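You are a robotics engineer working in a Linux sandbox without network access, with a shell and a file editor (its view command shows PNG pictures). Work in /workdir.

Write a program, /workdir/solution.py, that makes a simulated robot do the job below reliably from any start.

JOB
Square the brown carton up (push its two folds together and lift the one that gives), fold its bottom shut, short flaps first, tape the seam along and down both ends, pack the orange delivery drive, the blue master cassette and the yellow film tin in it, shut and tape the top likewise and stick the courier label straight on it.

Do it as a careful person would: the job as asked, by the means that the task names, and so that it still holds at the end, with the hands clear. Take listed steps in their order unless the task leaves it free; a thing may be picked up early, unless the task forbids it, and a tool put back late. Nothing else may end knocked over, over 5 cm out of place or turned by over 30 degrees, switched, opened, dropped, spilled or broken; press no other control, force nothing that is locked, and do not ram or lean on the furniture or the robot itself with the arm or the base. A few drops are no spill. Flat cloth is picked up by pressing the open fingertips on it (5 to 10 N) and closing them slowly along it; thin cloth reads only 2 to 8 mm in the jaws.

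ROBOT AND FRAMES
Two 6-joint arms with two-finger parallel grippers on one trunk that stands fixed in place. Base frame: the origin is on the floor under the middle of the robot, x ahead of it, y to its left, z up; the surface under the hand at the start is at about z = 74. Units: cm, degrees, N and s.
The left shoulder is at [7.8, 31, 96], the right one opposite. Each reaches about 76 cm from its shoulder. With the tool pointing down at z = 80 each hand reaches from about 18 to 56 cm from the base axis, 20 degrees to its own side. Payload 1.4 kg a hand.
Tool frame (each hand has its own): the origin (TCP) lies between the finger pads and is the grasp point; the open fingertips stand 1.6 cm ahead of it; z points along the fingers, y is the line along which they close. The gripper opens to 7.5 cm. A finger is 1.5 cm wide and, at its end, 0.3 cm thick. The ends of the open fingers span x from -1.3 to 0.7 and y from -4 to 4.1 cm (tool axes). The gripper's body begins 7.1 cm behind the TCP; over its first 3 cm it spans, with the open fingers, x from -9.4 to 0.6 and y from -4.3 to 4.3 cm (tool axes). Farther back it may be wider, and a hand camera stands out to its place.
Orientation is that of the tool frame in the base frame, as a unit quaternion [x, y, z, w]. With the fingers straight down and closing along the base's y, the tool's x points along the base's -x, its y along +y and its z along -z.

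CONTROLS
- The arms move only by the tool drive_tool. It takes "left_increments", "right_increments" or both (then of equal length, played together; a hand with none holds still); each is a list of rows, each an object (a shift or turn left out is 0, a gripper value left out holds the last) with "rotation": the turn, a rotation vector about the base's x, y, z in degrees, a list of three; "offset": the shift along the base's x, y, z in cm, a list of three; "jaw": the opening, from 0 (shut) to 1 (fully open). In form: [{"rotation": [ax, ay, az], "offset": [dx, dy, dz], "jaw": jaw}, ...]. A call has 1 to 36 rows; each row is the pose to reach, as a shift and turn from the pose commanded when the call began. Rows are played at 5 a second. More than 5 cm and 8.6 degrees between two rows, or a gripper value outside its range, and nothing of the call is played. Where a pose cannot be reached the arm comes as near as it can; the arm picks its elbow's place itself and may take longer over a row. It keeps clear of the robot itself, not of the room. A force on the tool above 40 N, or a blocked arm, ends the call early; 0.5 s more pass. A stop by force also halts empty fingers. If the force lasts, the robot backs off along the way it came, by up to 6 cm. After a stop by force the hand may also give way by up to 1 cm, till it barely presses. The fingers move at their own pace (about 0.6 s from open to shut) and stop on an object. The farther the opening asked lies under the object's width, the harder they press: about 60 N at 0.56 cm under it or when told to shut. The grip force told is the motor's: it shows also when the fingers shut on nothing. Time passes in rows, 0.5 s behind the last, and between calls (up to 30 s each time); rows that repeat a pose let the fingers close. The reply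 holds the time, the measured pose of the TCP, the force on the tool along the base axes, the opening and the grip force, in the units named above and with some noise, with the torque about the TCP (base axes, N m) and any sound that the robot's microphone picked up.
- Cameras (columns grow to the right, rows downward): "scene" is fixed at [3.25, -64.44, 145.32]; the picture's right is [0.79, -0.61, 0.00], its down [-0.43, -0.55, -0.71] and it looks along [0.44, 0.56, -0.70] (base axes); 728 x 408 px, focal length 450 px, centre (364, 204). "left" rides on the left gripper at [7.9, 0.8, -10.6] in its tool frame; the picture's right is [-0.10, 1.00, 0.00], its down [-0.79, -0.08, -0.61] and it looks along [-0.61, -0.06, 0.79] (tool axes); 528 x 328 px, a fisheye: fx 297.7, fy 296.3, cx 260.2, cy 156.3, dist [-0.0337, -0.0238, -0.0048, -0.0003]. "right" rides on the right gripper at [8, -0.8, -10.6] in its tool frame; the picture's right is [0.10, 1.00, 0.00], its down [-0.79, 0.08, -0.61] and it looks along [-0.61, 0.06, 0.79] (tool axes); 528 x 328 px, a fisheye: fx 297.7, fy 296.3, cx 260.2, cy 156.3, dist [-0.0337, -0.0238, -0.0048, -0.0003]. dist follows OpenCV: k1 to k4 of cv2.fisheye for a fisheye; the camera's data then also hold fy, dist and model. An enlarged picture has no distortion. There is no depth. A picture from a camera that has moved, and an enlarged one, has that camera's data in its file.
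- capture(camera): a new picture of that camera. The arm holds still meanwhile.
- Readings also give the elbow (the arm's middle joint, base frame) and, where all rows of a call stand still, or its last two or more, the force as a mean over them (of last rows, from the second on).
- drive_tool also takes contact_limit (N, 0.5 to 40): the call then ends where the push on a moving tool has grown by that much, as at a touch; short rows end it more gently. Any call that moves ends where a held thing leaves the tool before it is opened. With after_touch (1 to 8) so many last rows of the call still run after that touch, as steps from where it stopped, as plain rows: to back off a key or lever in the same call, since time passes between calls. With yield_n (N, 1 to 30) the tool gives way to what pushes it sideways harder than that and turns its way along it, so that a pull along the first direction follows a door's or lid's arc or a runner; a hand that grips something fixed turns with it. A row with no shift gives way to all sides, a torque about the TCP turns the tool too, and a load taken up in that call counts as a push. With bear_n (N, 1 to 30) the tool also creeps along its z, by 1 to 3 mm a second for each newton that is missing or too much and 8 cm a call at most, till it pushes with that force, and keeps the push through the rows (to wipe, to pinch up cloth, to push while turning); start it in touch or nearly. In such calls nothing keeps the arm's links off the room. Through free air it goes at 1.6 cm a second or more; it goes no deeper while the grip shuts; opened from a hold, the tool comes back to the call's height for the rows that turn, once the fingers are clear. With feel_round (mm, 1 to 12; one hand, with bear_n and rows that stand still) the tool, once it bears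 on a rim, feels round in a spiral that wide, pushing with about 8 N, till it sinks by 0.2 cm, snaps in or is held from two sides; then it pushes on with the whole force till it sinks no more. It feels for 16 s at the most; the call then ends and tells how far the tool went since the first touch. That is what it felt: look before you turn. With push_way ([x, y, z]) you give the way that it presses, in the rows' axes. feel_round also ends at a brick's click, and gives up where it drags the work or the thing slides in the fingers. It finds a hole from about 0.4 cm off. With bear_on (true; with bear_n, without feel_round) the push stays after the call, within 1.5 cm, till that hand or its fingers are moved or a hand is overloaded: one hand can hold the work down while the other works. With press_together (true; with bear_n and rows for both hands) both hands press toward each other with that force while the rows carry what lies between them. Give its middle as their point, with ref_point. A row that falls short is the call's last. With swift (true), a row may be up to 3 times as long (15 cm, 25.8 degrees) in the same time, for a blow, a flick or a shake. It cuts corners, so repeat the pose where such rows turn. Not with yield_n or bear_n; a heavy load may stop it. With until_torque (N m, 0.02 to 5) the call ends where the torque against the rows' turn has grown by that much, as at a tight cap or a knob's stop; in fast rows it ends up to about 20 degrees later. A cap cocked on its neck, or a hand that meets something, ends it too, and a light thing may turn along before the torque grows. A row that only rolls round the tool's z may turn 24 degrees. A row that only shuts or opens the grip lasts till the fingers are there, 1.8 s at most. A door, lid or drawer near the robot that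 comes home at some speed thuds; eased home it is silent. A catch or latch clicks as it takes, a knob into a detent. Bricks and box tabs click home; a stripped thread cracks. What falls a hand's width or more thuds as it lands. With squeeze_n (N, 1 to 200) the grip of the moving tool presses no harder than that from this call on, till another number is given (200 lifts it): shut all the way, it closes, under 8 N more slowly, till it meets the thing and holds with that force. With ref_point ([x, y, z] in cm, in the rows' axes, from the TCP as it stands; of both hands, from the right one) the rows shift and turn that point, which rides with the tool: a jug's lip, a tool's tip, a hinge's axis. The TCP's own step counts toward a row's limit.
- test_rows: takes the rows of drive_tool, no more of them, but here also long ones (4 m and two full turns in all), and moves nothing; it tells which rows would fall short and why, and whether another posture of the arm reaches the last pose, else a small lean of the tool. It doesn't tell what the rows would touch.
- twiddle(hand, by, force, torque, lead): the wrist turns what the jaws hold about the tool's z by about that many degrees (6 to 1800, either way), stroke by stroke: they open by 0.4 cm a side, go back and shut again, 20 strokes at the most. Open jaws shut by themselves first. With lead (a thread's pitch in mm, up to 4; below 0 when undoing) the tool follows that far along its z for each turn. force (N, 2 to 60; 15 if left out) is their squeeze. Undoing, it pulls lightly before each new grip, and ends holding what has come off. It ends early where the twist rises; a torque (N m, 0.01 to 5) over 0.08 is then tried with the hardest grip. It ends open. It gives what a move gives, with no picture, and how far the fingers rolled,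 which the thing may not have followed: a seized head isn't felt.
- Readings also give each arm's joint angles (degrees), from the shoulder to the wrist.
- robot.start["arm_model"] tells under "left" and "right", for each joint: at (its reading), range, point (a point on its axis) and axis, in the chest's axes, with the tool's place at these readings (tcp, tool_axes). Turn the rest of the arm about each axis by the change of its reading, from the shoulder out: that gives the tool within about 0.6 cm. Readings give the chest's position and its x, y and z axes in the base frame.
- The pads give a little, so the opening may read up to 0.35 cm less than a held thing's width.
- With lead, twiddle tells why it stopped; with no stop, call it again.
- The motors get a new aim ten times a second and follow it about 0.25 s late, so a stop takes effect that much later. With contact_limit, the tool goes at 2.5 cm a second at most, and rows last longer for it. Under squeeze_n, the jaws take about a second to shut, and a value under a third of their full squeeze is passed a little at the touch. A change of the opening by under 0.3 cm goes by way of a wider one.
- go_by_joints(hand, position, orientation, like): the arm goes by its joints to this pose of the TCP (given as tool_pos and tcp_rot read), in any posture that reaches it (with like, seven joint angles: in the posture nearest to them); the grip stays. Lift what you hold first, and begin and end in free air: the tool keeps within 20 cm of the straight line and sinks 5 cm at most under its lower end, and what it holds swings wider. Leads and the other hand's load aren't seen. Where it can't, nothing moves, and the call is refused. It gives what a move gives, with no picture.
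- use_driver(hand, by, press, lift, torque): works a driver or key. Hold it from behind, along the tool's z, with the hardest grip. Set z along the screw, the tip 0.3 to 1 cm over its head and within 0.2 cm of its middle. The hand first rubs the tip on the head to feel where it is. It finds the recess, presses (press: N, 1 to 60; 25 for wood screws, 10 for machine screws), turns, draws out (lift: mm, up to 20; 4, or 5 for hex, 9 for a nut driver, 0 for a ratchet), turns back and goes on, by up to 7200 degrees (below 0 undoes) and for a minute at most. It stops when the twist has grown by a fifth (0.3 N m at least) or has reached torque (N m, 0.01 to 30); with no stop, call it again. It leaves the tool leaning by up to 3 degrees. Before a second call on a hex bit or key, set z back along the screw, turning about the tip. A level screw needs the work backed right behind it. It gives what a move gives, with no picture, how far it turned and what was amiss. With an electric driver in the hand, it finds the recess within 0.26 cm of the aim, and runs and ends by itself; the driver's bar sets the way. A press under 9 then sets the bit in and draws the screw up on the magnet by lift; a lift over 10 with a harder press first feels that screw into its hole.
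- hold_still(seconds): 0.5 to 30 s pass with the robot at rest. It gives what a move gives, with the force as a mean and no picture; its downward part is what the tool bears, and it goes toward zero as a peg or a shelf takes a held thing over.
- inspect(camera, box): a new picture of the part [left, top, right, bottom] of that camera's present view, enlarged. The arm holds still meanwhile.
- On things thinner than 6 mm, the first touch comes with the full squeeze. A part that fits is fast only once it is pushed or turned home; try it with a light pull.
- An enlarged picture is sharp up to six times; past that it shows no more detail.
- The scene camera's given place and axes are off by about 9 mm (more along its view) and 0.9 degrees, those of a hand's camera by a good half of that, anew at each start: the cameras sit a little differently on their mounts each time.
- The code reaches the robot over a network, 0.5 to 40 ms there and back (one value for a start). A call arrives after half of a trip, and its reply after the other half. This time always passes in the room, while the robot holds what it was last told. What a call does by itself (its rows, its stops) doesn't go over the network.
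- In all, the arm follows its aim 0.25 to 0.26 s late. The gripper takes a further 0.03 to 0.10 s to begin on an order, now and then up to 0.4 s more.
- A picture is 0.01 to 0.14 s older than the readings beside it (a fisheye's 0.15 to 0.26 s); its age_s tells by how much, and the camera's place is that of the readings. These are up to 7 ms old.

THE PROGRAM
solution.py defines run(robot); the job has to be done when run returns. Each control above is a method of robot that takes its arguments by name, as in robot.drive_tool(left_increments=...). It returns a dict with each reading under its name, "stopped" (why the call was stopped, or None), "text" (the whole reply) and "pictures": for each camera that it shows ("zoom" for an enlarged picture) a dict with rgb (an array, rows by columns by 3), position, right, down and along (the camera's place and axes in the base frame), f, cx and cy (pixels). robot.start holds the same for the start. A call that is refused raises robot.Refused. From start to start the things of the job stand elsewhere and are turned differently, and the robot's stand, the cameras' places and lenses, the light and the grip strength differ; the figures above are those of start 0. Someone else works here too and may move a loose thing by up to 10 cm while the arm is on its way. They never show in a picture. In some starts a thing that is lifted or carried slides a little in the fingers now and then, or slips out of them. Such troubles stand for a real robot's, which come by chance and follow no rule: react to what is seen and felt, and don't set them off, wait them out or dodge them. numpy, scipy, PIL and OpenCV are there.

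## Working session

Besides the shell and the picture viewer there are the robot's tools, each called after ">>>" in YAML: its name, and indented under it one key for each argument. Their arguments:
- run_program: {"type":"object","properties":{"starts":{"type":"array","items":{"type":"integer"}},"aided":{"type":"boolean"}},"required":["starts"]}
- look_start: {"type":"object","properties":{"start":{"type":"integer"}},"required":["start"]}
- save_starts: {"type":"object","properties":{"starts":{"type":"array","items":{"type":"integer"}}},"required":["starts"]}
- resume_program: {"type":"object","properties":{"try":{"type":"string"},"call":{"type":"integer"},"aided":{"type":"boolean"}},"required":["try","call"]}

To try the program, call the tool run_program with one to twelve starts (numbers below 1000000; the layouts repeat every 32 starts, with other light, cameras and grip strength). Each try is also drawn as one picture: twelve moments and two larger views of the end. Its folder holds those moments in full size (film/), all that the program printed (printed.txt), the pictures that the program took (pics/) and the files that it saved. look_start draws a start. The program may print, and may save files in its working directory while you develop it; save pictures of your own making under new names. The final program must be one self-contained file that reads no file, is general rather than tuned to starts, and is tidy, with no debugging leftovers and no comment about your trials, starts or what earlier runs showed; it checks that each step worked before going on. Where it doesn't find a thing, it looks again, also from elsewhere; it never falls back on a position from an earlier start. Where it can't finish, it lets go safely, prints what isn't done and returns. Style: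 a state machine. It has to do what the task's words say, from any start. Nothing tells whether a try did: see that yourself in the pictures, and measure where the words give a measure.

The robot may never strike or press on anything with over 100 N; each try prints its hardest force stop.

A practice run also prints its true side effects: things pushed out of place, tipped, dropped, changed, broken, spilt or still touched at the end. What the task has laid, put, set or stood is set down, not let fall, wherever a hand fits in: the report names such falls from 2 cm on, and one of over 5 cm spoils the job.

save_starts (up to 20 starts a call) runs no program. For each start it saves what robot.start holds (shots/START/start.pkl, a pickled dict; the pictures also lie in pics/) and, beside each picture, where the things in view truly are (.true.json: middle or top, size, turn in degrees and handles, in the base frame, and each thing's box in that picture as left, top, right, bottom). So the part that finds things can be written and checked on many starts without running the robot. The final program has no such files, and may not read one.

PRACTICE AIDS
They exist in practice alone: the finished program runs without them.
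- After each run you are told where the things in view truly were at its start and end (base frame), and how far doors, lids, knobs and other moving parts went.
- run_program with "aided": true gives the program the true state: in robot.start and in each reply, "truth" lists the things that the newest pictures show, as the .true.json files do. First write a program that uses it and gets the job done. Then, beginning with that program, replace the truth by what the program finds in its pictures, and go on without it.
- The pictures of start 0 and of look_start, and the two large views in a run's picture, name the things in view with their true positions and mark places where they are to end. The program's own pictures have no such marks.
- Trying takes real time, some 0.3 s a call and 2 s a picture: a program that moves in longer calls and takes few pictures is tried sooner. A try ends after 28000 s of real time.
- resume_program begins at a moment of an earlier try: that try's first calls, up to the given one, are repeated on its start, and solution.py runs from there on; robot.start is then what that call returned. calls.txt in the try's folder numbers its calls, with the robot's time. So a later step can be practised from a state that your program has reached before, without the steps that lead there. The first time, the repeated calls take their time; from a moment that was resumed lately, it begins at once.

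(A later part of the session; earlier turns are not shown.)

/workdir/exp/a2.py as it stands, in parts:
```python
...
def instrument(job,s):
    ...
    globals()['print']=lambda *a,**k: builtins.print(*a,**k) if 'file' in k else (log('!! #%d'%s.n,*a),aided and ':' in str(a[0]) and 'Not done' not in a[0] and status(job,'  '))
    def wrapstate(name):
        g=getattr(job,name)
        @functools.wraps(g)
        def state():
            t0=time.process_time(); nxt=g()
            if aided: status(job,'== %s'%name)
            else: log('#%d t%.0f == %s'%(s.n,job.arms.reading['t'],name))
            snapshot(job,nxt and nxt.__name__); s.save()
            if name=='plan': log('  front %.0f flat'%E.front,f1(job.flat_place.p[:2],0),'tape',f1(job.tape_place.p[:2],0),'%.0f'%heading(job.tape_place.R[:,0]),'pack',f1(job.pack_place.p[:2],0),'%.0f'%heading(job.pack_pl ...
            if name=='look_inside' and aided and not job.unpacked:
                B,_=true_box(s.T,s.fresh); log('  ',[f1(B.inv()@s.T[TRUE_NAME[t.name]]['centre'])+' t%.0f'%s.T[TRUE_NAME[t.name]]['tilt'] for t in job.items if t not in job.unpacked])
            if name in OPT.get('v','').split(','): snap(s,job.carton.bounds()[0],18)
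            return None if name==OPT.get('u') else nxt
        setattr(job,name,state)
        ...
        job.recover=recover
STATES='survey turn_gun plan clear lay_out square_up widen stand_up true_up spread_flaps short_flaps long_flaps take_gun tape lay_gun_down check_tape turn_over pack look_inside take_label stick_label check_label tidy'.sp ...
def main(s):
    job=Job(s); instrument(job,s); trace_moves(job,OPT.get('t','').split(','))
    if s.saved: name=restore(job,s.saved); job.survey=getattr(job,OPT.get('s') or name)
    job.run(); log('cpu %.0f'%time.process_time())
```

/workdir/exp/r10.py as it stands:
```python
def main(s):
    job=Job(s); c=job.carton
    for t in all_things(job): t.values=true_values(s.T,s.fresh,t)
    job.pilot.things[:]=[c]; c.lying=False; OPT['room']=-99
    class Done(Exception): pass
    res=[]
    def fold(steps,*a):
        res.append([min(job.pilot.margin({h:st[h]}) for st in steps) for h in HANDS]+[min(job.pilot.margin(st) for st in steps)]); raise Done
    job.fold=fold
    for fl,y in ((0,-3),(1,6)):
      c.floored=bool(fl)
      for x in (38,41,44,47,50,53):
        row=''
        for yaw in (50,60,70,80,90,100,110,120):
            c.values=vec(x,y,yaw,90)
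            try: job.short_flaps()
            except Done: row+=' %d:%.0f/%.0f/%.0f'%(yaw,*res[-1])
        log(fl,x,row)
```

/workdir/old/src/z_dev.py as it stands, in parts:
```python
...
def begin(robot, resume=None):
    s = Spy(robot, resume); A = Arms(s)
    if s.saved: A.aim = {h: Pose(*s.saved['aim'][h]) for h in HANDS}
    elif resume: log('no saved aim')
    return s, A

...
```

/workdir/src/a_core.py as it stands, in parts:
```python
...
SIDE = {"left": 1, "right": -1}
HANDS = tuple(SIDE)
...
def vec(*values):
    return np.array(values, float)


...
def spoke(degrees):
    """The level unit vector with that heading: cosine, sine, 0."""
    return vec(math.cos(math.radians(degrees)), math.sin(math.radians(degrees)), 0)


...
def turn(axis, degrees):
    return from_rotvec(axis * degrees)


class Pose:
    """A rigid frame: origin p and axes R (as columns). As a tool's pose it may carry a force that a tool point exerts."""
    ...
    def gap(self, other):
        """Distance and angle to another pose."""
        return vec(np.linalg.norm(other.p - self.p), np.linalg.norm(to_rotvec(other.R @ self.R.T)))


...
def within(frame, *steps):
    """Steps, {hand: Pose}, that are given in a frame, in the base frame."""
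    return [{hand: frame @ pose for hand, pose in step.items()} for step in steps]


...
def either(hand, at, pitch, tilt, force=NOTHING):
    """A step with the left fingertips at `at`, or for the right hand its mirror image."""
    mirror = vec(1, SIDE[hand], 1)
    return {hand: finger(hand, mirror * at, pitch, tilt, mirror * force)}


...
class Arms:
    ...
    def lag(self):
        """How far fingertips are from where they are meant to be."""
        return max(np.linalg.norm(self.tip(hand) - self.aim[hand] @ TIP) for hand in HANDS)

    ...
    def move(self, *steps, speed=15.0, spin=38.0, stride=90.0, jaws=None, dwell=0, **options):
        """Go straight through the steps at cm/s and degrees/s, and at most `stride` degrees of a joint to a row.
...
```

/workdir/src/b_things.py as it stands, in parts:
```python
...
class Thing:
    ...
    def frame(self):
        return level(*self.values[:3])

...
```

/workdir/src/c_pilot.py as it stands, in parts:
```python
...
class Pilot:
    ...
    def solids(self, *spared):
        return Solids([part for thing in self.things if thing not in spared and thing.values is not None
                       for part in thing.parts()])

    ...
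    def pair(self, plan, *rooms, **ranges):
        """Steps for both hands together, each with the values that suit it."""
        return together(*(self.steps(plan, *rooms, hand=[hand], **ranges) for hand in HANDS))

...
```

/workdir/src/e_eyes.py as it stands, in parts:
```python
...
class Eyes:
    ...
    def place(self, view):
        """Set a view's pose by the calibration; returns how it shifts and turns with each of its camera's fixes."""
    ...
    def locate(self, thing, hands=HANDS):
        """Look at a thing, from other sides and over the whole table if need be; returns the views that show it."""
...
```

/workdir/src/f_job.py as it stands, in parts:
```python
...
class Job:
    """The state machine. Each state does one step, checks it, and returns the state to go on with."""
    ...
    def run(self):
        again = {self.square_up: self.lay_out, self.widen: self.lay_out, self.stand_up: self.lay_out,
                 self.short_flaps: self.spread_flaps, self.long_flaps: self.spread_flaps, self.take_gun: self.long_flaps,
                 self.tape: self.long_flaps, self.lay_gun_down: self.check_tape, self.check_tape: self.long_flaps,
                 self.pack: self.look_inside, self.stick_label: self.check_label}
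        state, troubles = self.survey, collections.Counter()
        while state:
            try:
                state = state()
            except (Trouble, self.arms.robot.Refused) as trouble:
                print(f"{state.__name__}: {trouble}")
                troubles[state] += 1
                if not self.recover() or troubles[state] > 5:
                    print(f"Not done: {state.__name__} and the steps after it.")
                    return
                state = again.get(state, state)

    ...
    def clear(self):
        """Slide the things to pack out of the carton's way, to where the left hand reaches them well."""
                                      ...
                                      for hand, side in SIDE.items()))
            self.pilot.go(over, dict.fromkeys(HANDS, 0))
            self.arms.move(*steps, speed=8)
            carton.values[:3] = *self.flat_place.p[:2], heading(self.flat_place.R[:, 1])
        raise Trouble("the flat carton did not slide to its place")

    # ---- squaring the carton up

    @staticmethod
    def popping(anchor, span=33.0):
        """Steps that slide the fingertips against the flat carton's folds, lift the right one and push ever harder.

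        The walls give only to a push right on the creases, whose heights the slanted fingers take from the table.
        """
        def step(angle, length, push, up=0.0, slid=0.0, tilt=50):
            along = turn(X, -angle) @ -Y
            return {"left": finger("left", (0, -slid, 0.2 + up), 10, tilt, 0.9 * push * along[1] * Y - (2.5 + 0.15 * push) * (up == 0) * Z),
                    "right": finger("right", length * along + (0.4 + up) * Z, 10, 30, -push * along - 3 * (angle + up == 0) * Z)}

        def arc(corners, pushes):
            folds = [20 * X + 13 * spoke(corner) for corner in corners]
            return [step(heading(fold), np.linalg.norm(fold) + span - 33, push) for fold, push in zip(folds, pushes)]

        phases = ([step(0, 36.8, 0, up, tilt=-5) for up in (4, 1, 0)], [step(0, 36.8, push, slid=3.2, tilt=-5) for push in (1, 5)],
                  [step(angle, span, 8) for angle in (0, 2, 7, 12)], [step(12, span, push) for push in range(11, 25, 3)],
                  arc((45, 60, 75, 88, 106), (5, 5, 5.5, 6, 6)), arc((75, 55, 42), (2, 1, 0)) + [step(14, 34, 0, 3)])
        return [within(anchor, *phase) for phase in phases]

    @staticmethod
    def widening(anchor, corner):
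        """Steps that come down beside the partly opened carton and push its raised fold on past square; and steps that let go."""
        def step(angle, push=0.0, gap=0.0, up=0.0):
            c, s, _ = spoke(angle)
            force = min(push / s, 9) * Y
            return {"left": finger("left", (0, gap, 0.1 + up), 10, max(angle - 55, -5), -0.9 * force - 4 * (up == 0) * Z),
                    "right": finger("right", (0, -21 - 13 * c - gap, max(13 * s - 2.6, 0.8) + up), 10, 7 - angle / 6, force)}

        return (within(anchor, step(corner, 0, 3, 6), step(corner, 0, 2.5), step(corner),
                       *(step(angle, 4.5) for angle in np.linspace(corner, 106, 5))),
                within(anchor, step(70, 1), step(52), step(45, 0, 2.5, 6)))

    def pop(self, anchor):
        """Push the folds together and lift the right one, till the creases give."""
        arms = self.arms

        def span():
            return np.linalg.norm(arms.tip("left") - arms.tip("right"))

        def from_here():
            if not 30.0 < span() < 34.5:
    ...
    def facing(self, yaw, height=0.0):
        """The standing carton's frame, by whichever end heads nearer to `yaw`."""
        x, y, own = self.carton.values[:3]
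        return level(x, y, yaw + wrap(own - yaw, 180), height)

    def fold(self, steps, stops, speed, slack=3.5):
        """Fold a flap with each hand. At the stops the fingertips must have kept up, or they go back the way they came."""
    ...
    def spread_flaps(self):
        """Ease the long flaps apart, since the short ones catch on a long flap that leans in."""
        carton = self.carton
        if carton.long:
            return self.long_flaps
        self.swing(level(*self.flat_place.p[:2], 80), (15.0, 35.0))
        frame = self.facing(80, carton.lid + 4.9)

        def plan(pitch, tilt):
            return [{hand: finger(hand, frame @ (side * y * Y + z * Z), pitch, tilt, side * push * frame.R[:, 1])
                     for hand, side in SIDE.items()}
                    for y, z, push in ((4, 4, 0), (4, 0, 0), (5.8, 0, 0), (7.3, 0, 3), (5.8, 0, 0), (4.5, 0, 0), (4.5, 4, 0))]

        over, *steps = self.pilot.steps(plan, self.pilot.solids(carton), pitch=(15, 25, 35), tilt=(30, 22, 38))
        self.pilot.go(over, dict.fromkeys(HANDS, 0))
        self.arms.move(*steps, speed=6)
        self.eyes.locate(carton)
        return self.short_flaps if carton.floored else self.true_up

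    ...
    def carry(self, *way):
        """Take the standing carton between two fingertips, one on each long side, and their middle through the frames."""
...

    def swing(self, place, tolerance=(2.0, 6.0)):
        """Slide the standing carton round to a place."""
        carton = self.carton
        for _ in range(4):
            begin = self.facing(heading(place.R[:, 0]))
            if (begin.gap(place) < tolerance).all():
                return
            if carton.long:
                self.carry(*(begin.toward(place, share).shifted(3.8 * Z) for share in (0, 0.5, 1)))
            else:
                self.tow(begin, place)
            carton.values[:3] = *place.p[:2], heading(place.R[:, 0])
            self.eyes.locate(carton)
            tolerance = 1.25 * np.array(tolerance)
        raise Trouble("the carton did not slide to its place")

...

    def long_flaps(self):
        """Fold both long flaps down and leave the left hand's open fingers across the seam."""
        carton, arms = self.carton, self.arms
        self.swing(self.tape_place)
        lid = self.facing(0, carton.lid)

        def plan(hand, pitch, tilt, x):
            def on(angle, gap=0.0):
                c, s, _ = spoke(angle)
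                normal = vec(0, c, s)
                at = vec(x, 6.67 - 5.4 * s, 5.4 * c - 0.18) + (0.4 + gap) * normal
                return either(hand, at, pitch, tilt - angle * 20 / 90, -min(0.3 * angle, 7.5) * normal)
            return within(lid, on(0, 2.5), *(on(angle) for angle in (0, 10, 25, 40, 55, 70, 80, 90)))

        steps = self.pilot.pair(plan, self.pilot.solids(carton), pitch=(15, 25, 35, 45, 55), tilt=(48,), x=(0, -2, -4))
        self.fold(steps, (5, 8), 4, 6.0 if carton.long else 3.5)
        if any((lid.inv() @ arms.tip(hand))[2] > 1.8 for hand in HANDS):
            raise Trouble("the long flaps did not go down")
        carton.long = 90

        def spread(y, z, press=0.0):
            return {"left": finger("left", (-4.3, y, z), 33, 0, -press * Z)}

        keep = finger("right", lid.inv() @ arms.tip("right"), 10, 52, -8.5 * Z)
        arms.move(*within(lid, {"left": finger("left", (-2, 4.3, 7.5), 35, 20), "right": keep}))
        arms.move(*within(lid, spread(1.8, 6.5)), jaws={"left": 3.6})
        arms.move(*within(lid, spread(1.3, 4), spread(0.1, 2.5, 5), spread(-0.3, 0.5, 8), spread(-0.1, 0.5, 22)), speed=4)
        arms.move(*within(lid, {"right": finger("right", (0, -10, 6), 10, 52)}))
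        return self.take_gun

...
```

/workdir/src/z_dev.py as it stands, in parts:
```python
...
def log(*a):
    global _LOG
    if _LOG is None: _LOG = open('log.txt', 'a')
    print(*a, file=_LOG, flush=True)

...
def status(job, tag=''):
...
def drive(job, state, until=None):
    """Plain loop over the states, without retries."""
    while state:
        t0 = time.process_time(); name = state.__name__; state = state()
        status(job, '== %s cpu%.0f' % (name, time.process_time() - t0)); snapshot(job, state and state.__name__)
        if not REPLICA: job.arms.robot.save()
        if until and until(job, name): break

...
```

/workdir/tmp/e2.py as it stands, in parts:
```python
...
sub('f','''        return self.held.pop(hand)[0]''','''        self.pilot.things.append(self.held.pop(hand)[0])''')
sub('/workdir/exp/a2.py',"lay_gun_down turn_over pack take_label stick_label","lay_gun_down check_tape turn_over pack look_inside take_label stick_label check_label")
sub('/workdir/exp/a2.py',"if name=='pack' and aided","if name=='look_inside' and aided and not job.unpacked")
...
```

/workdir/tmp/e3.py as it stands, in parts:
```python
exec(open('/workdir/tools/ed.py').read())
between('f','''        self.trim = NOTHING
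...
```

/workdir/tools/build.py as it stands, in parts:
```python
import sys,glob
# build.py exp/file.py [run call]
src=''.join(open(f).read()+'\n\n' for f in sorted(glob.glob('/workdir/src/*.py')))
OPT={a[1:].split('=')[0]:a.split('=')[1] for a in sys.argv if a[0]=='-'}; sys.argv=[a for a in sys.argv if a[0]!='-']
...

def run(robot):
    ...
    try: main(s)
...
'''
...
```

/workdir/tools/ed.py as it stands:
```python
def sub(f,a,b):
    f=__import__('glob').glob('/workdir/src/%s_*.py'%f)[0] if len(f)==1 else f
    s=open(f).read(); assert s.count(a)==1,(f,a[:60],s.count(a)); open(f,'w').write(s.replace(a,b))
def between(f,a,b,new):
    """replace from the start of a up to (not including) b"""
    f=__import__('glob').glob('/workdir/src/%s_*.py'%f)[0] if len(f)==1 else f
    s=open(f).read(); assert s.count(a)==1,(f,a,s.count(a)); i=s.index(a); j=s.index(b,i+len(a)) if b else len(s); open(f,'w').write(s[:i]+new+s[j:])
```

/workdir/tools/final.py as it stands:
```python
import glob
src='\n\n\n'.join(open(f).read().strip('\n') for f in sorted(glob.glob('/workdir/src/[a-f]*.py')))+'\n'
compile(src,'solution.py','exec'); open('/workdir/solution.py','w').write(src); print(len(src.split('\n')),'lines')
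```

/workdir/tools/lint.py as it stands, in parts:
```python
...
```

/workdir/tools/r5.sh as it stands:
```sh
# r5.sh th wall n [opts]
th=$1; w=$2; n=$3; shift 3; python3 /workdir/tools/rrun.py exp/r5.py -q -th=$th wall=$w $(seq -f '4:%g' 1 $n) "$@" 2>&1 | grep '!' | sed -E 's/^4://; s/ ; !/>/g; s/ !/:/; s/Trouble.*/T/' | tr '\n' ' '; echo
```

```bash
cd /workdir && python3 - <<'E'
exec(open('tools/ed.py').read())
sub('f','''                 self.short_flaps: self.spread_flaps, self.long_flaps: self.spread_flaps, self.take_gun: self.long_flaps,
                 self.tape: self.long_flaps, self.lay_gun_down: self.check_tape, self.check_tape: self.long_flaps,
                 self.pack: self.look_inside, self.stick_label: self.check_label}''',
'''                 self.short_flaps: self.spread_flaps, self.long_flaps: self.crease_flaps, self.crease_flaps: self.spread_flaps,
                 self.take_gun: self.long_flaps, self.tape: self.long_flaps, self.lay_gun_down: self.check_tape,
                 self.check_tape: self.long_flaps, self.pack: self.look_inside, self.stick_label: self.check_label}''')
sub('f','''    def swing(self, place, tolerance=(2.0, 6.0)):
        """Slide the standing carton round to a place."""''','''    def swing(self, place, tolerance=(2.0, 6.0), by_sides=False):
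        """Slide the standing carton round to a place, by its sides or by an upright flap."""''')
sub('f','''            if carton.long:
                self.carry(''','''            if carton.long or by_sides:
                self.carry(''')
sub('f','''    def long_flaps(self):
''','''    @staticmethod
    def on_long_flap(x, angle, gap):
        """The place and the push of the left fingertips on a long flap that is folded by an angle, in the lid's frame."""
        c, s, _ = spoke(angle)
        normal = vec(0, c, s)
        return vec(x, 6.67 - 5.4 * s, 5.4 * c - 0.18) + (0.4 + gap) * normal, -min(0.3 * angle, 7.5) * (gap == 0) * normal

    def crease_flaps(self):
        """Crease the long flaps in turn. The other hand holds against the wall, staggered so as to push the carton square."""
        carton = self.carton

        def plan(hand, folder, pitch):
            x = SIDE[folder] * (-2 if carton.floored else 2)

            def on(angle, gap=0.0):
                at, push = self.on_long_flap(x - 1, angle, gap)
                push[0] = push[1] * x / 7
                if hand == folder:
                    return either(hand, at, pitch, 48 - angle * 20 / 90, push)
                return either(hand, (-x - 1, 7 + gap, -1.5), pitch, 55, push * (-1, 1, 0))

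            return within(self.facing(0, carton.lid), on(0, 2.5), *map(on, (0, 10, 25, 40, 55, 70, 88)), on(50, 0.5), on(10, 3))

        for hand in () if carton.long else HANDS:
            self.swing(self.tape_place, (3.0, 9.0), by_sides=True)
            steps = self.pilot.pair(plan, self.pilot.solids(carton), folder=[hand], pitch=(15, 25, 35, 45, 55))
            self.fold(steps, (5, 7), 4, 4.5)
            self.arms.move(*steps[8:], speed=6)
            carton.long = carton.SPRUNG if hand == HANDS[-1] else 0
            self.eyes.locate(carton)
        return self.long_flaps

    def long_flaps(self):
''')
sub('f','''                c, s, _ = spoke(angle)
                normal = vec(0, c, s)
                at = vec(x, 6.67 - 5.4 * s, 5.4 * c - 0.18) + (0.4 + gap) * normal
                return either(hand, at, pitch, tilt - angle * 20 / 90, -min(0.3 * angle, 7.5) * normal)
            return within(lid, on(0, 2.5), *(on(angle) for angle in (0, 10, 25, 40, 55, 70, 80, 90)))
''','''                at, push = self.on_long_flap(x, angle, gap)
                return either(hand, at, pitch, 48 - angle * 20 / 90, push)

            return within(lid, on(0, 2.5), *map(on, (0, 10, 25, 40, 55, 70, 80, 90)))
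''')
sub('f','def plan(hand, pitch, tilt, x):','def plan(hand, pitch, x):')
sub('f','pitch=(15, 25, 35, 45, 55), tilt=(48,), x=(0, -2, -4))','pitch=(15, 25, 35, 45, 55), x=(0, -2, -4))')
E
cat exp/r1.py; cat tools/rrun.py | head -50; cat tools/r8.sh; cat exp/r8.py
```

```text
def main(s):
    job=Job(s); E=job.eyes; R=s._r; lay=R.lay; m=R.m
    def measure(thing,hands=None): thing.values=true_values(s.T,s.fresh,thing); return True
    V=type('V',(),dict(area=lambda *a:9)); E.look=lambda c:[V()]; E.tape_contrast=lambda *a:np.ones(3); E.find_label=lambda *a:(1,0); Taper.sight=lambda *a:None; Taper.roll=(lambda r:lambda *a,**k:(r(*a,**k),True)[1])(Taper.roll)
    def survey(*a):
        for t in all_things(job): measure(t)
        E.front,E.side=lay['table']
    sh=R.T0.get('yellow t-shirt',{}).get('centre',[lay['table'][0]+26,56.3])
    def bare(p): return np.min([lay['table'][0]+41-p[...,0],np.maximum(sh[1]-10-p[...,1],sh[0]-14-p[...,0])],0)
    E.measure,E.survey,E.bare_table=measure,survey,bare
    trace_moves(job,OPT.get('t','').split(','))
    def drag(item,way):
        b=m.body(TRUE_NAME[item.name]); R.d.qpos[m.jnt_qposadr[b.jntadr[0]]:][:2]=way[-1][:2]/100; s.hold_still(seconds=.1); measure(item)
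    job.drag=drag
    tape=job.tape
    def square_up():
        c=job.carton; R.put(c.frame@Pose(.4*Z,turn(X,90))@Pose(6.5*spoke(132)),48); s.hold_still(seconds=.1); measure(c); E.locate(c); return job.stand_up
    job.square_up=square_up
    def taped():
        for w in('left','right','front','back'):
            j=w+(' top flap' if job.carton.floored else ' bottom flap')
            if w in('front','back'): m.joint(j).range[:]=(1.555,1.575)
        q=R.d.joint('left wall').qpos[0]; m.joint('left wall').range[:]=(q-.01,q+.01)
        return tape()
    job.tape=taped
    def until(job,name):
        if name=='plan': log('  flat',f1(job.flat_place.p[:2]),'tape',f1(job.tape_place.p[:2]),'%.0f'%heading(job.tape_place.R[:,0]),'pack',f1(job.pack_place.p[:2]),'%.0f'%heading(job.pack_place.R[:,0]))
        if name=='clear': log('  ',[f1(t.values[:2],0) for t in job.items])
        if name=='pack':
            B,_=true_box(s.T); log('  ',[f1(B.inv()@s.T[TRUE_NAME[t.name]]['centre'])+' t%.0f'%s.T[TRUE_NAME[t.name]]['tilt'] for t in job.items if t not in job.unpacked])
        if name in OPT.get('v','').split(','): snap(s,true_box(s.T)[0].p,25)
        return name==OPT.get('u')
    drive(job,job.survey,until); log('! done t%.0f n%d'%(job.arms.reading['t'],s.n))
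# rrun.py exp.py start[:seed[:err]] ... [-q] [k=v]
import sys; exec(open('/workdir/tools/replica.py').read())
os.chdir('/workdir/tmp'); quiet='-q' in sys.argv; PAR={a.split('=')[0]:float(a.split('=')[1]) for a in sys.argv if '=' in a and a[0]!='-'}; OPT={a[1:].split('=')[0]:a.split('=')[1] for a in sys.argv if '=' in a and a[0]=='-'}
OUT=[]
def log(*a): OUT.append(' '.join(str(x) for x in a))
def snap(s,c,cm=22,az=-150,el=25):
    if not quiet: s._r.view(c,az,el,span=cm*1.2)
RESUME=None; REPLICA=True
exec(compile(open('/workdir/'+sys.argv[1]).read(),sys.argv[1],'exec'))
def one(a):
    OUT.clear(); v=a.split(':'); R=Replica(int(v[0]),int(v[1]) if len(v)>1 else 0,float(v[2]) if len(v)>2 else float(len(v)>1),**PAR)
    s=Spy(R)
    try: main(s)
    except Exception as e:
        import traceback; log('!',repr(e),['%s:%d'%(f.name,f.lineno) for f in traceback.extract_tb(sys.exc_info()[2])[3:]])
    if R.frames: mont(R.frames,'/workdir/tmp/a.png',cols=min(4,len(R.frames)))
    return '\n'.join(['== %s %s'%(a,' '.join('%s %.3g'%kv for kv in R.P.items()))]+OUT) if not quiet else a+' '+' ; '.join(l.strip() for l in OUT if l.startswith('!') or 'stopped' in l or ('-h' in sys.argv and 'HIT' in l) or 'ROOM' in l)
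import multiprocessing as mp
with mp.Pool(2) as p:
    for o in p.imap(one,[a for a in sys.argv[2:] if a[0].isdigit()]): print(o,flush=True)
# r8.sh n opts: counts of good short flap folds
n=$1; shift
good() { python3 -c "
import sys,re
t=sys.stdin.read(); runs=re.split(r'(?:^| )\d+:(?=\d+[,>])',t)[1:]
ok=0;bad=[]
for k,r in enumerate(runs):
    m=re.findall(r'(\d+),(\d+)/(\d+)',r)
    g='T' not in r and m and min(int(m[-1][1]),int(m[-1][2]))>=76
    ok+=bool(g)
    if not g: bad.append(str(k+1))
print('%d[%s]'%(ok,','.join(bad)),end='  ')"; }
for th in 44 56; do bash /workdir/tools/r5.sh $th .33 $n -f=1 "$@" | good; done; echo -n "| "
for c in "85 8,57" "85 57,8" "88 45,45" "72 0,0" "64 0,0" "115 0,0"; do th=${c% *}; fl=${c#* }; bash /workdir/tools/r6.sh $th .33 $n -fl=$fl "$@" | good; done; echocat: exp/r8.py: No such file or directory
```

```bash
cd /workdir && python3 - <<'E'
exec(open('tools/ed.py').read())
sub('f','''    def swing(self, place, tolerance=(2.0, 6.0), by_sides=False):
        """Slide the standing carton round to a place, by its sides or by an upright flap."""''','''    def swing(self, place, tolerance=(2.0, 6.0), tow_from=0.0):
        """Slide the standing carton round to a place: by its sides or, if it is to turn by `tow_from` or more, by an open flap."""''')
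sub('f','if carton.long or by_sides:','if carton.long or begin.gap(place)[1] < tow_from:')
sub('f','(3.0, 9.0), by_sides=True)','(3.0, 9.0), tow_from=35)')
s=open('exp/r1.py').read()
s=s.replace("    drive(job,job.survey,until)","""    sf=job.short_flaps
    def short_flaps():
        sf(); job.swing(job.tape_place@Pose((1,float(OPT.get('y',-4)),0),turn(Z,float(OPT.get('w',10))))); return job.crease_flaps
    job.short_flaps=short_flaps
    fold=job.fold
    def f(*a): fold(*a); status(job,'   folded lag %.1f'%job.arms.lag())
    job.fold=f
    drive(job,job.survey,until)""")
open('exp/r10.py','w').write(s)
E
time python3 tools/rrun.py exp/r10.py 5:1 8:2 -u=take_label 2>&1 | grep -i "flap\|fold\|!\|stop\|==.*[0-9]:" | cut -c1-210
```

```text
== 5:1 mu 1.22 tor 0.00149 fr 0.787 crease 1.03 mass 0.07 wall 0.45 mut 0.409
#49 t95    folded lag 0.9 L[4.9,1.4,-2.7] F2,-1,-4 w-0.1| R[-7.6,1.0,-4.8] F-5,0,-5 w-0.1|  box 43.2,-2.5,85.4 y3 r0 p180 th87 bot 118/152/0/0
#61 t118 == short_flaps cpu3 L[-15.7,9.0,8.2] F0,0,-0 w7.5| R[-13.3,-12.8,8.1] F0,0,0 w7.5|  box 43.4,-8.8,85.4 y-105 r0 p-180 th87 bot 86/86/0/0
#73 t147    folded lag 1.0 L[0.8,2.2,0.9] F3,-3,-10 w-0.1| R[-2.8,-7.1,-1.4] F-0,2,-1 w-0.1|  box 44.1,-5.2,85.4 y-117 r-0 p180 th88 bot 89/89/88/0
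#82 t166    folded lag 0.5 L[0.5,7.2,-1.6] F-0,-0,0 w-0.1| R[-2.6,-1.5,0.6] F-0,1,-9 w-0.1|  box 44.2,-5.6,85.4 y-120 r0 p180 th91 bot 89/89/45/83 top 0/0/4/0
#85 t173 == crease_flaps cpu9 L[-17.1,3.8,6.9] F-0,0,0 w7.5| R[-5.1,-10.1,5.9] F0,-0,-0 w7.5|  box 44.2,-5.3,85.4 y-120 r0 p-180 th89 bot 87/87/45/42
#89 t181    folded lag 1.7 L[-1.2,1.2,0.7] F3,0,-10 w-0.1| R[-0.2,-0.1,0.2] F1,-1,-7 w-0.1|  box 43.7,-6.0,85.4 y-119 r-0 p-180 th89 bot 89/89/90/88 top 0/0/0/2
#93 t188 == long_flaps cpu1 L[-4.4,1.0,0.6] F1,-1,-23 w3.6| R[-0.0,-9.3,6.0] F-0,-1,0 w-0.1|  box 43.8,-5.9,85.4 y-119 r0 p180 th89 bot 89/89/90/89 top 0/0/1/0
! Trouble('the carton did not swing round') ['turn_over:864']
== 8:2 mu 1.38 tor 0.00118 fr 0.887 crease 1.04 mass 0.07 wall 0.45 mut 0.489
  #35 HIT right bottom flap|right_body 0.5
#53 t94    folded lag 2.0 L[4.6,1.6,-2.9] F2,-0,-4 w-0.1| R[-7.5,0.7,-4.0] F-6,0,-6 w-0.1|  box 46.8,0.1,85.4 y4 r0 p180 th87 bot 115/155/0/0 top 0/0/1/0
#65 t116 == short_flaps cpu4 L[-16.0,7.9,8.2] F-0,0,-0 w7.5| R[-12.0,-13.2,8.1] F0,0,0 w7.5|  box 44.8,-7.1,85.4 y-107 r0 p-180 th87 bot 85/89/0/0
#76 t144    folded lag 0.6 L[0.6,1.5,0.7] F2,-2,-10 w-0.1| R[-2.8,-7.3,-1.4] F-0,2,-1 w-0.1|  box 46.4,-2.7,85.4 y-117 r-0 p180 th89 bot 89/89/84/0
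#84 t161    folded lag 0.8 L[0.6,6.6,-1.6] F0,-1,-0 w-0.1| R[-2.8,-2.1,1.1] F0,2,-10 w-0.1|  box 46.9,-2.5,85.4 y-118 r0 p180 th89 bot 89/89/42/86 top 0/0/2/0
#87 t168 == crease_flaps cpu8 L[-17.3,3.0,6.9] F-0,0,0 w7.5| R[-5.5,-10.4,5.9] F0,-0,-0 w7.5|  box 46.9,-2.5,85.4 y-117 r0 p-180 th88 bot 88/88/42/44
#91 t176    folded lag 1.4 L[-1.2,0.7,0.3] F3,0,-9 w-0.1| R[-0.3,-0.8,0.8] F1,0,-9 w-0.1|  box 46.8,-2.5,85.4 y-117 r-0 p180 th87 bot 89/89/90/90 top 0/0/2/0
#95 t183 == long_flaps cpu1 L[-4.7,-0.1,0.1] F-0,0,-21 w3.6| R[0.1,-9.7,6.2] F-0,-0,0 w-0.1|  box 46.8,-2.6,85.4 y-117 r0 p-180 th87 bot 89/90/89/90 top 0/0/1/1
  #202 HIT back top flap|left_j5 0.4
  #203 HIT back top flap|left_j5 0.3
  #204 HIT back top flap|left_j5 0.3
  #220 HIT left top flap|left_cam 3.2
  #221 HIT left top flap|left_cam 3.3
  #222 HIT left top flap|left_cam 3.3
#247 t423 == spread_flaps cpu1 L[-2.7,14.1,13.0] F0,0,0 w7.5| R[-16.6,2.5,10.2] F-0,-0,1 w7.5|  box 46.6,11.3,79.3 y-216 r-0 p-3 th87 bot 89/89/87/87
#254 t439    folded lag 0.8 L[5.0,0.7,-2.4] F2,-0,-5 w-0.1| R[-7.5,1.2,-4.7] F-5,-1,-5 w-0.1|  box 46.4,11.5,79.1 y-216 r-0 p-0 th87 bot 89/89/88/88 top 157/114/0/-1
#267 t462 == short_flaps cpu5 L[-9.9,3.2,9.1] F-0,0,0 w7.5| R[-11.5,-13.7,10.3] F0,0,0 w7.5|  box 45.6,-5.9,79.3 y73 r-0 p-3 th87 bot 89/89/87/87 top 90/86/0/0
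#279 t492    folded lag 0.8 L[-2.9,1.5,0.9] F1,-2,-10 w-0.1| R[0.9,-7.4,-1.4] F0,1,-1 w-0.1|  box 46.7,-2.9,79.1 y66 r-0 p-1 th87 bot 89/89/88/88 top 89/88/80/0
#288 t511    folded lag 0.7 L[-2.9,6.8,-1.6] F-0,0,0 w-0.1| R[0.9,-2.1,0.8] F1,3,-11 w-0.1|  box 46.7,-2.8,79.0 y67 r0 p-0 th88 bot 89/89/89/89 top 89/89/40/89
#291 t518 == crease_flaps cpu8 L[-13.5,3.8,11.8] F0,0,0 w7.5| R[-8.9,-13.8,9.0] F0,-0,1 w7.5|  box 46.6,-3.0,79.3 y67 r0 p-3 th88 bot 89/89/87/87 top 89/88/40/46
#295 t526    folded lag 1.2 L[-1.2,1.2,0.2] F2,-1,-9 w-0.1| R[-0.5,-0.7,0.9] F1,-1,-8 w-0.1|  box 46.7,-2.8,79.0 y67 r0 p-0 th87 bot 89/89/89/89 top 89/89/88/88
#299 t533 == long_flaps cpu1 L[-4.5,-0.3,0.1] F-1,0,-20 w3.6| R[0.2,-10.1,6.3] F-0,-0,0 w-0.1|  box 46.7,-2.8,79.0 y67 r-0 p-0 th87 bot 89/89/89/89 top 90/89/88/90
  #301 stopped: force stop right q[-32.  71.  21.  78.  63. -70.]
  #301 STOP row 8 F[-35.  27. -12.] {('table', 'gun_plate'), ('table', 'gun_heel'), ('table', 'gun_nose')}
! Trouble('force stop right q[-32.  71.  21.  78.  63. -70.]') ['take_gun:779', 'turn_gun:252', 'slide_gun:762', 'grasp_gun:770', 'come_to:222', '_logged_go:195', 'go:154', 'move:193', 'move:162', 'move:299', '
real	1m0.702s
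user	1m39.416s
sys	0m0.220s
```

```bash
cd /workdir && python3 - <<'E'
s=open('exp/a2.py').read()
s=s.replace('short_flaps long_flaps take_gun','short_flaps crease_flaps long_flaps take_gun')
s=s.replace("    def wrapstate(name):","""    fold=job.fold
    def logged_fold(steps,stops,*a):
        fold(steps,stops,*a)
        if stops==(5,7) and aided: status(job,'  creased')
    job.fold=logged_fold
    def wrapstate(name):""")
open('exp/a2.py','w').write(s)
s=s.replace("    job=Job(s); instrument(job,s);","""    job=Job(s); tin=s.T['yellow film tin']['centre']; todo=[] if tin[0]>70 else [int(tin[0]*10)%3>0]; lf=job.long_flaps
    def long_flaps():
        if job.carton.floored in todo:
            todo.clear(); job.swing(job.tape_place); sw=job.swing; n=[]
            def once(*a,**k):
                n.append(1)
                if len(n)>1: raise KeyError
            job.swing=once
            try: Job.crease_flaps(job)
            except KeyError: log('  one flap creased on purpose')
            finally: job.swing=sw
        return lf()
    job.long_flaps=long_flaps
    instrument(job,s);""")
s=s.replace("s.T['yellow film tin']['centre']","s.T.get('yellow film tin',{'centre':[50]})['centre']")
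open('exp/a3.py','w').write(s)
E
grep -n "TRUE_NAME *=" src/z_dev.py | cut -c1-250; python3 tools/final.py; python3 tools/lint.py | grep -v unused; python3 tools/build.py exp/a3.py
```

```text
93:TRUE_NAME = {'delivery drive': 'orange delivery drive', 'film tin': 'yellow film tin', 'master cassette': 'blue master cassette', 'tape gun': 'red tape gun'}
2126 lines
once BORDER_CONSTANT
once INTER_NEAREST
longest 140
```

>>> run_program:
  starts: [232,236,237,238,239,240,241,242,243,244,245,246]
  aided: true

```text
start 232: the program ran to its end; ended at 851 s after 610 calls; force stops 0; side effects: none; picture: runs/087_start232/film.png
truly, at the start (base frame, cm): brown carton middle [50.8, -12.1, 74.2], turned -113.0 degrees; orange delivery drive middle [47.9, 9.6, 75.0], turned -103.0 degrees; brown carton inside top [46.9, -10.5, 80.8], turned -113.0 degrees; blue master cassette middle [60.4, 19.3, 74.8], turned 157.0 degrees; yellow film tin middle [70.9, -5.2, 75.0], turned -121.0 degrees; courier label middle [76.5, 15.0, 81.5], turned -113.0 degrees; brown carton back bottom flap middle [38.2, -21.0, 75.0], turned to 0.0 degrees (shut 90.0, open 0.0); brown carton right bottom flap middle [37.2, -24.3, 74.4], turned to -0.0 degrees (shut 90.0, open 0.0); brown carton front bottom flap middle [43.3, -9.0, 74.2], turned to 0.0 degrees (shut 90.0, open 0.0); brown carton left bottom flap middle [45.0, -5.9, 74.8], turned to 0.0 degrees (shut 90.0, open 0.0); brown carton back wall middle [45.7, -24.1, 75.0], turned to 178.0 degrees (shut 90.0, open 0.0); brown carton right wall middle [44.4, -27.4, 74.4], turned to 2.0 degrees (shut 90.0, open 0.0); brown carton left wall middle [52.1, -8.9, 74.8], turned to 2.0 degrees (shut 90.0, open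 0.0); brown carton back top flap middle [53.2, -27.3, 75.0], turned to 0.0 degrees (shut 90.0, open 0.0); brown carton right top flap middle [51.5, -30.4, 74.4], turned to -0.0 degrees (shut 90.0, open 0.0); brown carton front top flap middle [58.3, -15.3, 74.2], turned to 0.0 degrees (shut 90.0, open 0.0)
truly, at the end (base frame, cm): brown carton middle [44.0, -8.2, 79.0], turned 155.0 degrees; courier label middle [47.7, -2.6, 84.0], turned -113.0 degrees; red tape gun middle [58.8, -45.1, 76.9], turned 0.0 degrees; brown carton front top flap middle [45.4, -5.2, 83.8], turned to 90.3 degrees (shut 90.0, open 0.0); brown carton right top flap middle [40.5, 0.8, 83.4], turned to 89.9 degrees (shut 90.0, open 0.0); brown carton right wall middle [37.5, 2.1, 79.0], turned to 89.0 degrees (shut 90.0, open 0.0); brown carton left top flap middle [52.9, -5.0, 83.4], turned to 89.9 degrees (shut 90.0, open 0.0); brown carton front bottom flap middle [45.4, -5.2, 74.2], turned to 90.0 degrees (shut 90.0, open 0.0); brown carton back wall middle [49.4, 4.0, 79.0], turned to 91.0 degrees (shut 90.0, open 0.0); brown carton back top flap middle [48.0, 1.0, 83.8], turned to 90.3 degrees (shut 90.0, open 0.0); yellow t-shirt middle [62.8, 56.3, 77.2], its own corners (two of the hem, then the upper outer ends) [[60.4, 53.6, 74.1], [61.4, 59.4, 74.1], [59.9, 65.4, 74.1], [67.4, 51.6, 74.1]], the middle of its top edge [64.0, 58.0, 79.8], 20% lying open; brown carton left wall middle [56.0, -6.4, 79.0], turned to 89.0 degrees (shut 90.0, open 0.0)
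truly, parts that move: brown carton back bottom flap turns from 90 (shut) to 0 (open) degrees: 0 at the start, -1.8 to 90.6 on the way, 90.1 at the end; brown carton right bottom flap turns from 90 (shut) to 0 (open) degrees: -0 at the start, -0 to 157.8 on the way, 89.9 at the end; brown carton front bottom flap turns from 90 (shut) to 0 (open) degrees: 0 at the start, -4.5 to 90.5 on the way, 90 at the end; brown carton left bottom flap turns from 90 (shut) to 0 (open) degrees: 0 at the start, 0 to 158.5 on the way, 89.7 at the end; brown carton back wall turns from 90 (shut) to 0 (open) degrees: 178 at the start, 67.4 to 178 on the way, 91 at the end; brown carton right wall turns from 90 (shut) to 0 (open) degrees: 2 at the start, 2 to 112.6 on the way, 89 at the end; brown carton left wall turns from 90 (shut) to 0 (open) degrees: 2 at the start, 2 to 112.6 on the way, 89 at the end; brown carton back top flap turns from 90 (shut) to 0 (open) degrees: 0 at the start, -1.5 to 90.4 on the way, 90.3 at the end

start 236: the program ran to its end; ended at 1016 s after 705 calls; force stops 0; side effects: none; picture: runs/087_start236/film.png
truly, at the start (base frame, cm): brown carton middle [46.7, -7.3, 74.2], turned -94.0 degrees; orange delivery drive middle [38.6, 14.6, 75.0], turned -168.0 degrees; brown carton inside top [42.5, -6.9, 80.8], turned -94.0 degrees; blue master cassette middle [49.5, 10.2, 74.8], turned -102.0 degrees; yellow film tin middle [58.3, 9.6, 75.0], turned -57.0 degrees; courier label middle [69.3, 10.1, 81.5], turned -83.0 degrees; brown carton back bottom flap middle [37.6, -19.6, 75.0], turned to 0.0 degrees (shut 90.0, open 0.0); brown carton front bottom flap middle [38.6, -6.6, 74.2], turned to 0.0 degrees (shut 90.0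, open 0.0); brown carton left bottom flap middle [39.2, -3.2, 74.8], turned to 0.0 degrees (shut 90.0, open 0.0); brown carton right bottom flap middle [37.7, -23.1, 74.4], turned to -0.0 degrees (shut 90.0, open 0.0); brown carton back wall middle [45.7, -20.2, 75.0], turned to 178.0 degrees (shut 90.0, open 0.0); brown carton left wall middle [46.9, -3.8, 74.8], turned to 2.0 degrees (shut 90.0, open 0.0); brown carton right wall middle [45.4, -23.7, 74.4], turned to 2.0 degrees (shut 90.0, open 0.0); brown carton back top flap middle [53.8, -20.9, 75.0], turned to 0.0 degrees (shut 90.0, open 0.0); brown carton front top flap middle [54.8, -7.9, 74.2], turned to 0.0 degrees (shut 90.0, open 0.0); brown carton left top flap middle [54.7, -4.4, 74.8], turned to 0.0 degrees (shut 90.0, open 0.0)
truly, at the end (base frame, cm): brown carton middle [41.3, -9.6, 79.0], turned 150.0 degrees; courier label middle [45.7, -4.0, 84.0], turned -120.0 degrees; red tape gun middle [53.0, -44.2, 76.9], turned 0.0 degrees; brown carton front top flap middle [43.0, -6.7, 83.8], turned to 90.2 degrees (shut 90.0, open 0.0); brown carton left top flap middle [50.2, -7.2, 83.4], turned to 89.9 degrees (shut 90.0, open 0.0); yellow t-shirt middle [57.8, 56.3, 77.2], its own corners (two of the hem, then the upper outer ends) [[55.4, 53.6, 74.1], [56.4, 59.4, 74.1], [54.9, 65.4, 74.1], [62.4, 51.6, 74.1]], the middle of its top edge [59.0, 58.0, 79.8], 20% lying open; brown carton right top flap middle [38.5, -0.1, 83.4], turned to 90.0 degrees (shut 90.0, open 0.0); brown carton left wall middle [53.2, -8.7, 79.0], turned to 87.0 degrees (shut 90.0, open 0.0); brown carton right wall middle [35.5, 1.4, 79.0], turned to 87.0 degrees (shut 90.0, open 0.0); brown carton front bottom flap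 middle [43.0, -6.7, 74.2], turned to 90.0 degrees (shut 90.0, open 0.0); brown carton back top flap middle [45.7, -0.6, 83.8], turned to 90.3 degrees (shut 90.0, open 0.0); brown carton back wall middle [47.4, 2.3, 79.0], turned to 93.0 degrees (shut 90.0, open 0.0)
truly, parts that move: brown carton back bottom flap turns from 90 (shut) to 0 (open) degrees: 0 at the start, -2 to 90.6 on the way, 90 at the end; brown carton front bottom flap turns from 90 (shut) to 0 (open) degrees: 0 at the start, -3.3 to 90.6 on the way, 90 at the end; brown carton left bottom flap turns from 90 (shut) to 0 (open) degrees: 0 at the start, 0 to 158.9 on the way, 89.7 at the end; brown carton right bottom flap turns from 90 (shut) to 0 (open) degrees: -0 at the start, -0 to 158.4 on the way, 89.9 at the end; brown carton back wall turns from 90 (shut) to 0 (open) degrees: 178 at the start, 67.5 to 178 on the way, 93 at the end; brown carton left wall turns from 90 (shut) to 0 (open) degrees: 2 at the start, 2 to 112.5 on the way, 87 at the end; brown carton right wall turns from 90 (shut) to 0 (open) degrees: 2 at the start, 2 to 112.5 on the way, 87 at the end; brown carton back top flap turns from 90 (shut) to 0 (open) degrees: 0 at the start, -1.3 to 90.4 on the way, 90.3 at the end

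start 237: the program ran to its end; ended at 1022 s after 729 calls; force stops 0; side effects: none; picture: runs/087_start237/film.png
truly, at the start (base frame, cm): brown carton middle [40.9, -4.3, 74.2], turned -82.0 degrees; orange delivery drive middle [53.6, 27.8, 75.0], turned -125.0 degrees; brown carton inside top [36.7, -4.9, 80.8], turned -82.0 degrees; blue master cassette middle [40.1, 17.4, 74.8], turned -180.0 degrees; yellow film tin middle [42.9, 26.2, 75.0], turned -175.0 degrees; courier label middle [63.9, 27.0, 81.5], turned -88.0 degrees; brown carton left bottom flap middle [32.7, -1.9, 74.8], turned to 0.0 degrees (shut 90.0, open 0.0); brown carton front bottom flap middle [32.8, -5.4, 74.2], turned to 0.0 degrees (shut 90.0, open 0.0); brown carton left wall middle [40.4, -0.9, 74.8], turned to 2.0 degrees (shut 90.0, open 0.0); brown carton back bottom flap middle [34.5, -18.3, 75.0], turned to 0.0 degrees (shut 90.0, open 0.0); brown carton right bottom flap middle [35.4, -21.7, 74.4], turned to -0.0 degrees (shut 90.0, open 0.0); brown carton back wall middle [42.6, -17.2, 75.0], turned to 178.0 degrees (shut 90.0, open 0.0); brown carton left top flap middle [48.1, 0.2, 74.8], turned to 0.0 degrees (shut 90.0, open 0.0); brown carton front top flap middle [48.9, -3.3, 74.2], turned to 0.0 degrees (shut 90.0, open 0.0); brown carton right wall middle [43.1, -20.7, 74.4], turned to 2.0 degrees (shut 90.0, open 0.0); brown carton back top flap middle [50.7, -16.1, 75.0], turned to 0.0 degrees (shut 90.0, open 0.0)
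truly, at the end (base frame, cm): brown carton middle [41.1, -9.4, 79.0], turned 156.0 degrees; courier label middle [44.9, -3.6, 84.0], turned -114.0 degrees; red tape gun middle [45.9, -33.8, 76.9], turned 0.0 degrees; brown carton front top flap middle [42.5, -6.3, 83.8], turned to 90.2 degrees (shut 90.0, open 0.0); brown carton right top flap middle [37.6, -0.3, 83.4], turned to 89.9 degrees (shut 90.0, open 0.0); brown carton front bottom flap middle [42.5, -6.3, 74.2], turned to 90.0 degrees (shut 90.0, open 0.0); brown carton left wall middle [53.1, -7.4, 79.0], turned to 89.0 degrees (shut 90.0, open 0.0); brown carton right wall middle [34.5, 1.0, 79.0], turned to 89.0 degrees (shut 90.0, open 0.0); brown carton back wall middle [46.5, 2.9, 79.0], turned to 91.0 degrees (shut 90.0, open 0.0); brown carton back top flap middle [45.1, -0.1, 83.8], turned to 90.3 degrees (shut 90.0, open 0.0); label feeder middle [67.2, 27.1, 77.7], turned -88.0 degrees; yellow t-shirt middle [52.8, 66.3, 77.2], its own corners (two of the hem, then the upper outer ends) [[50.4, 63.6, 74.1], [51.4, 69.4, 74.1], [49.9, 75.4, 74.1], [57.4, 61.6, 74.1]], the middle of its top edge [54.0, 68.0, 79.8], 20% lying open
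truly, parts that move: brown carton left bottom flap turns from 90 (shut) to 0 (open) degrees: 0 at the start, 0 to 159.3 on the way, 89.7 at the end; brown carton front bottom flap turns from 90 (shut) to 0 (open) degrees: 0 at the start, -2.2 to 90.4 on the way, 90 at the end; brown carton left wall turns from 90 (shut) to 0 (open) degrees: 2 at the start, 2 to 111.8 on the way, 89 at the end; brown carton back bottom flap turns from 90 (shut) to 0 (open) degrees: 0 at the start, -2.5 to 90.4 on the way, 90.1 at the end; brown carton right bottom flap turns from 90 (shut) to 0 (open) degrees: -0 at the start, -0.1 to 159 on the way, 89.9 at the end; brown carton back wall turns from 90 (shut) to 0 (open) degrees: 178 at the start, 68.2 to 178 on the way, 91 at the end; brown carton left top flap turns from 90 (shut) to 0 (open) degrees: 0 at the start, -0.3 to 156.8 on the way, 89.9 at the end; brown carton front top flap turns from 90 (shut) to 0 (open) degrees: 0 at the start, -1.5 to 90.4 on the way, 90.2 at the end

start 238: the program ran to its end; ended at 1021 s after 728 calls; force stops 0; side effects: none; picture: runs/087_start238/film.png
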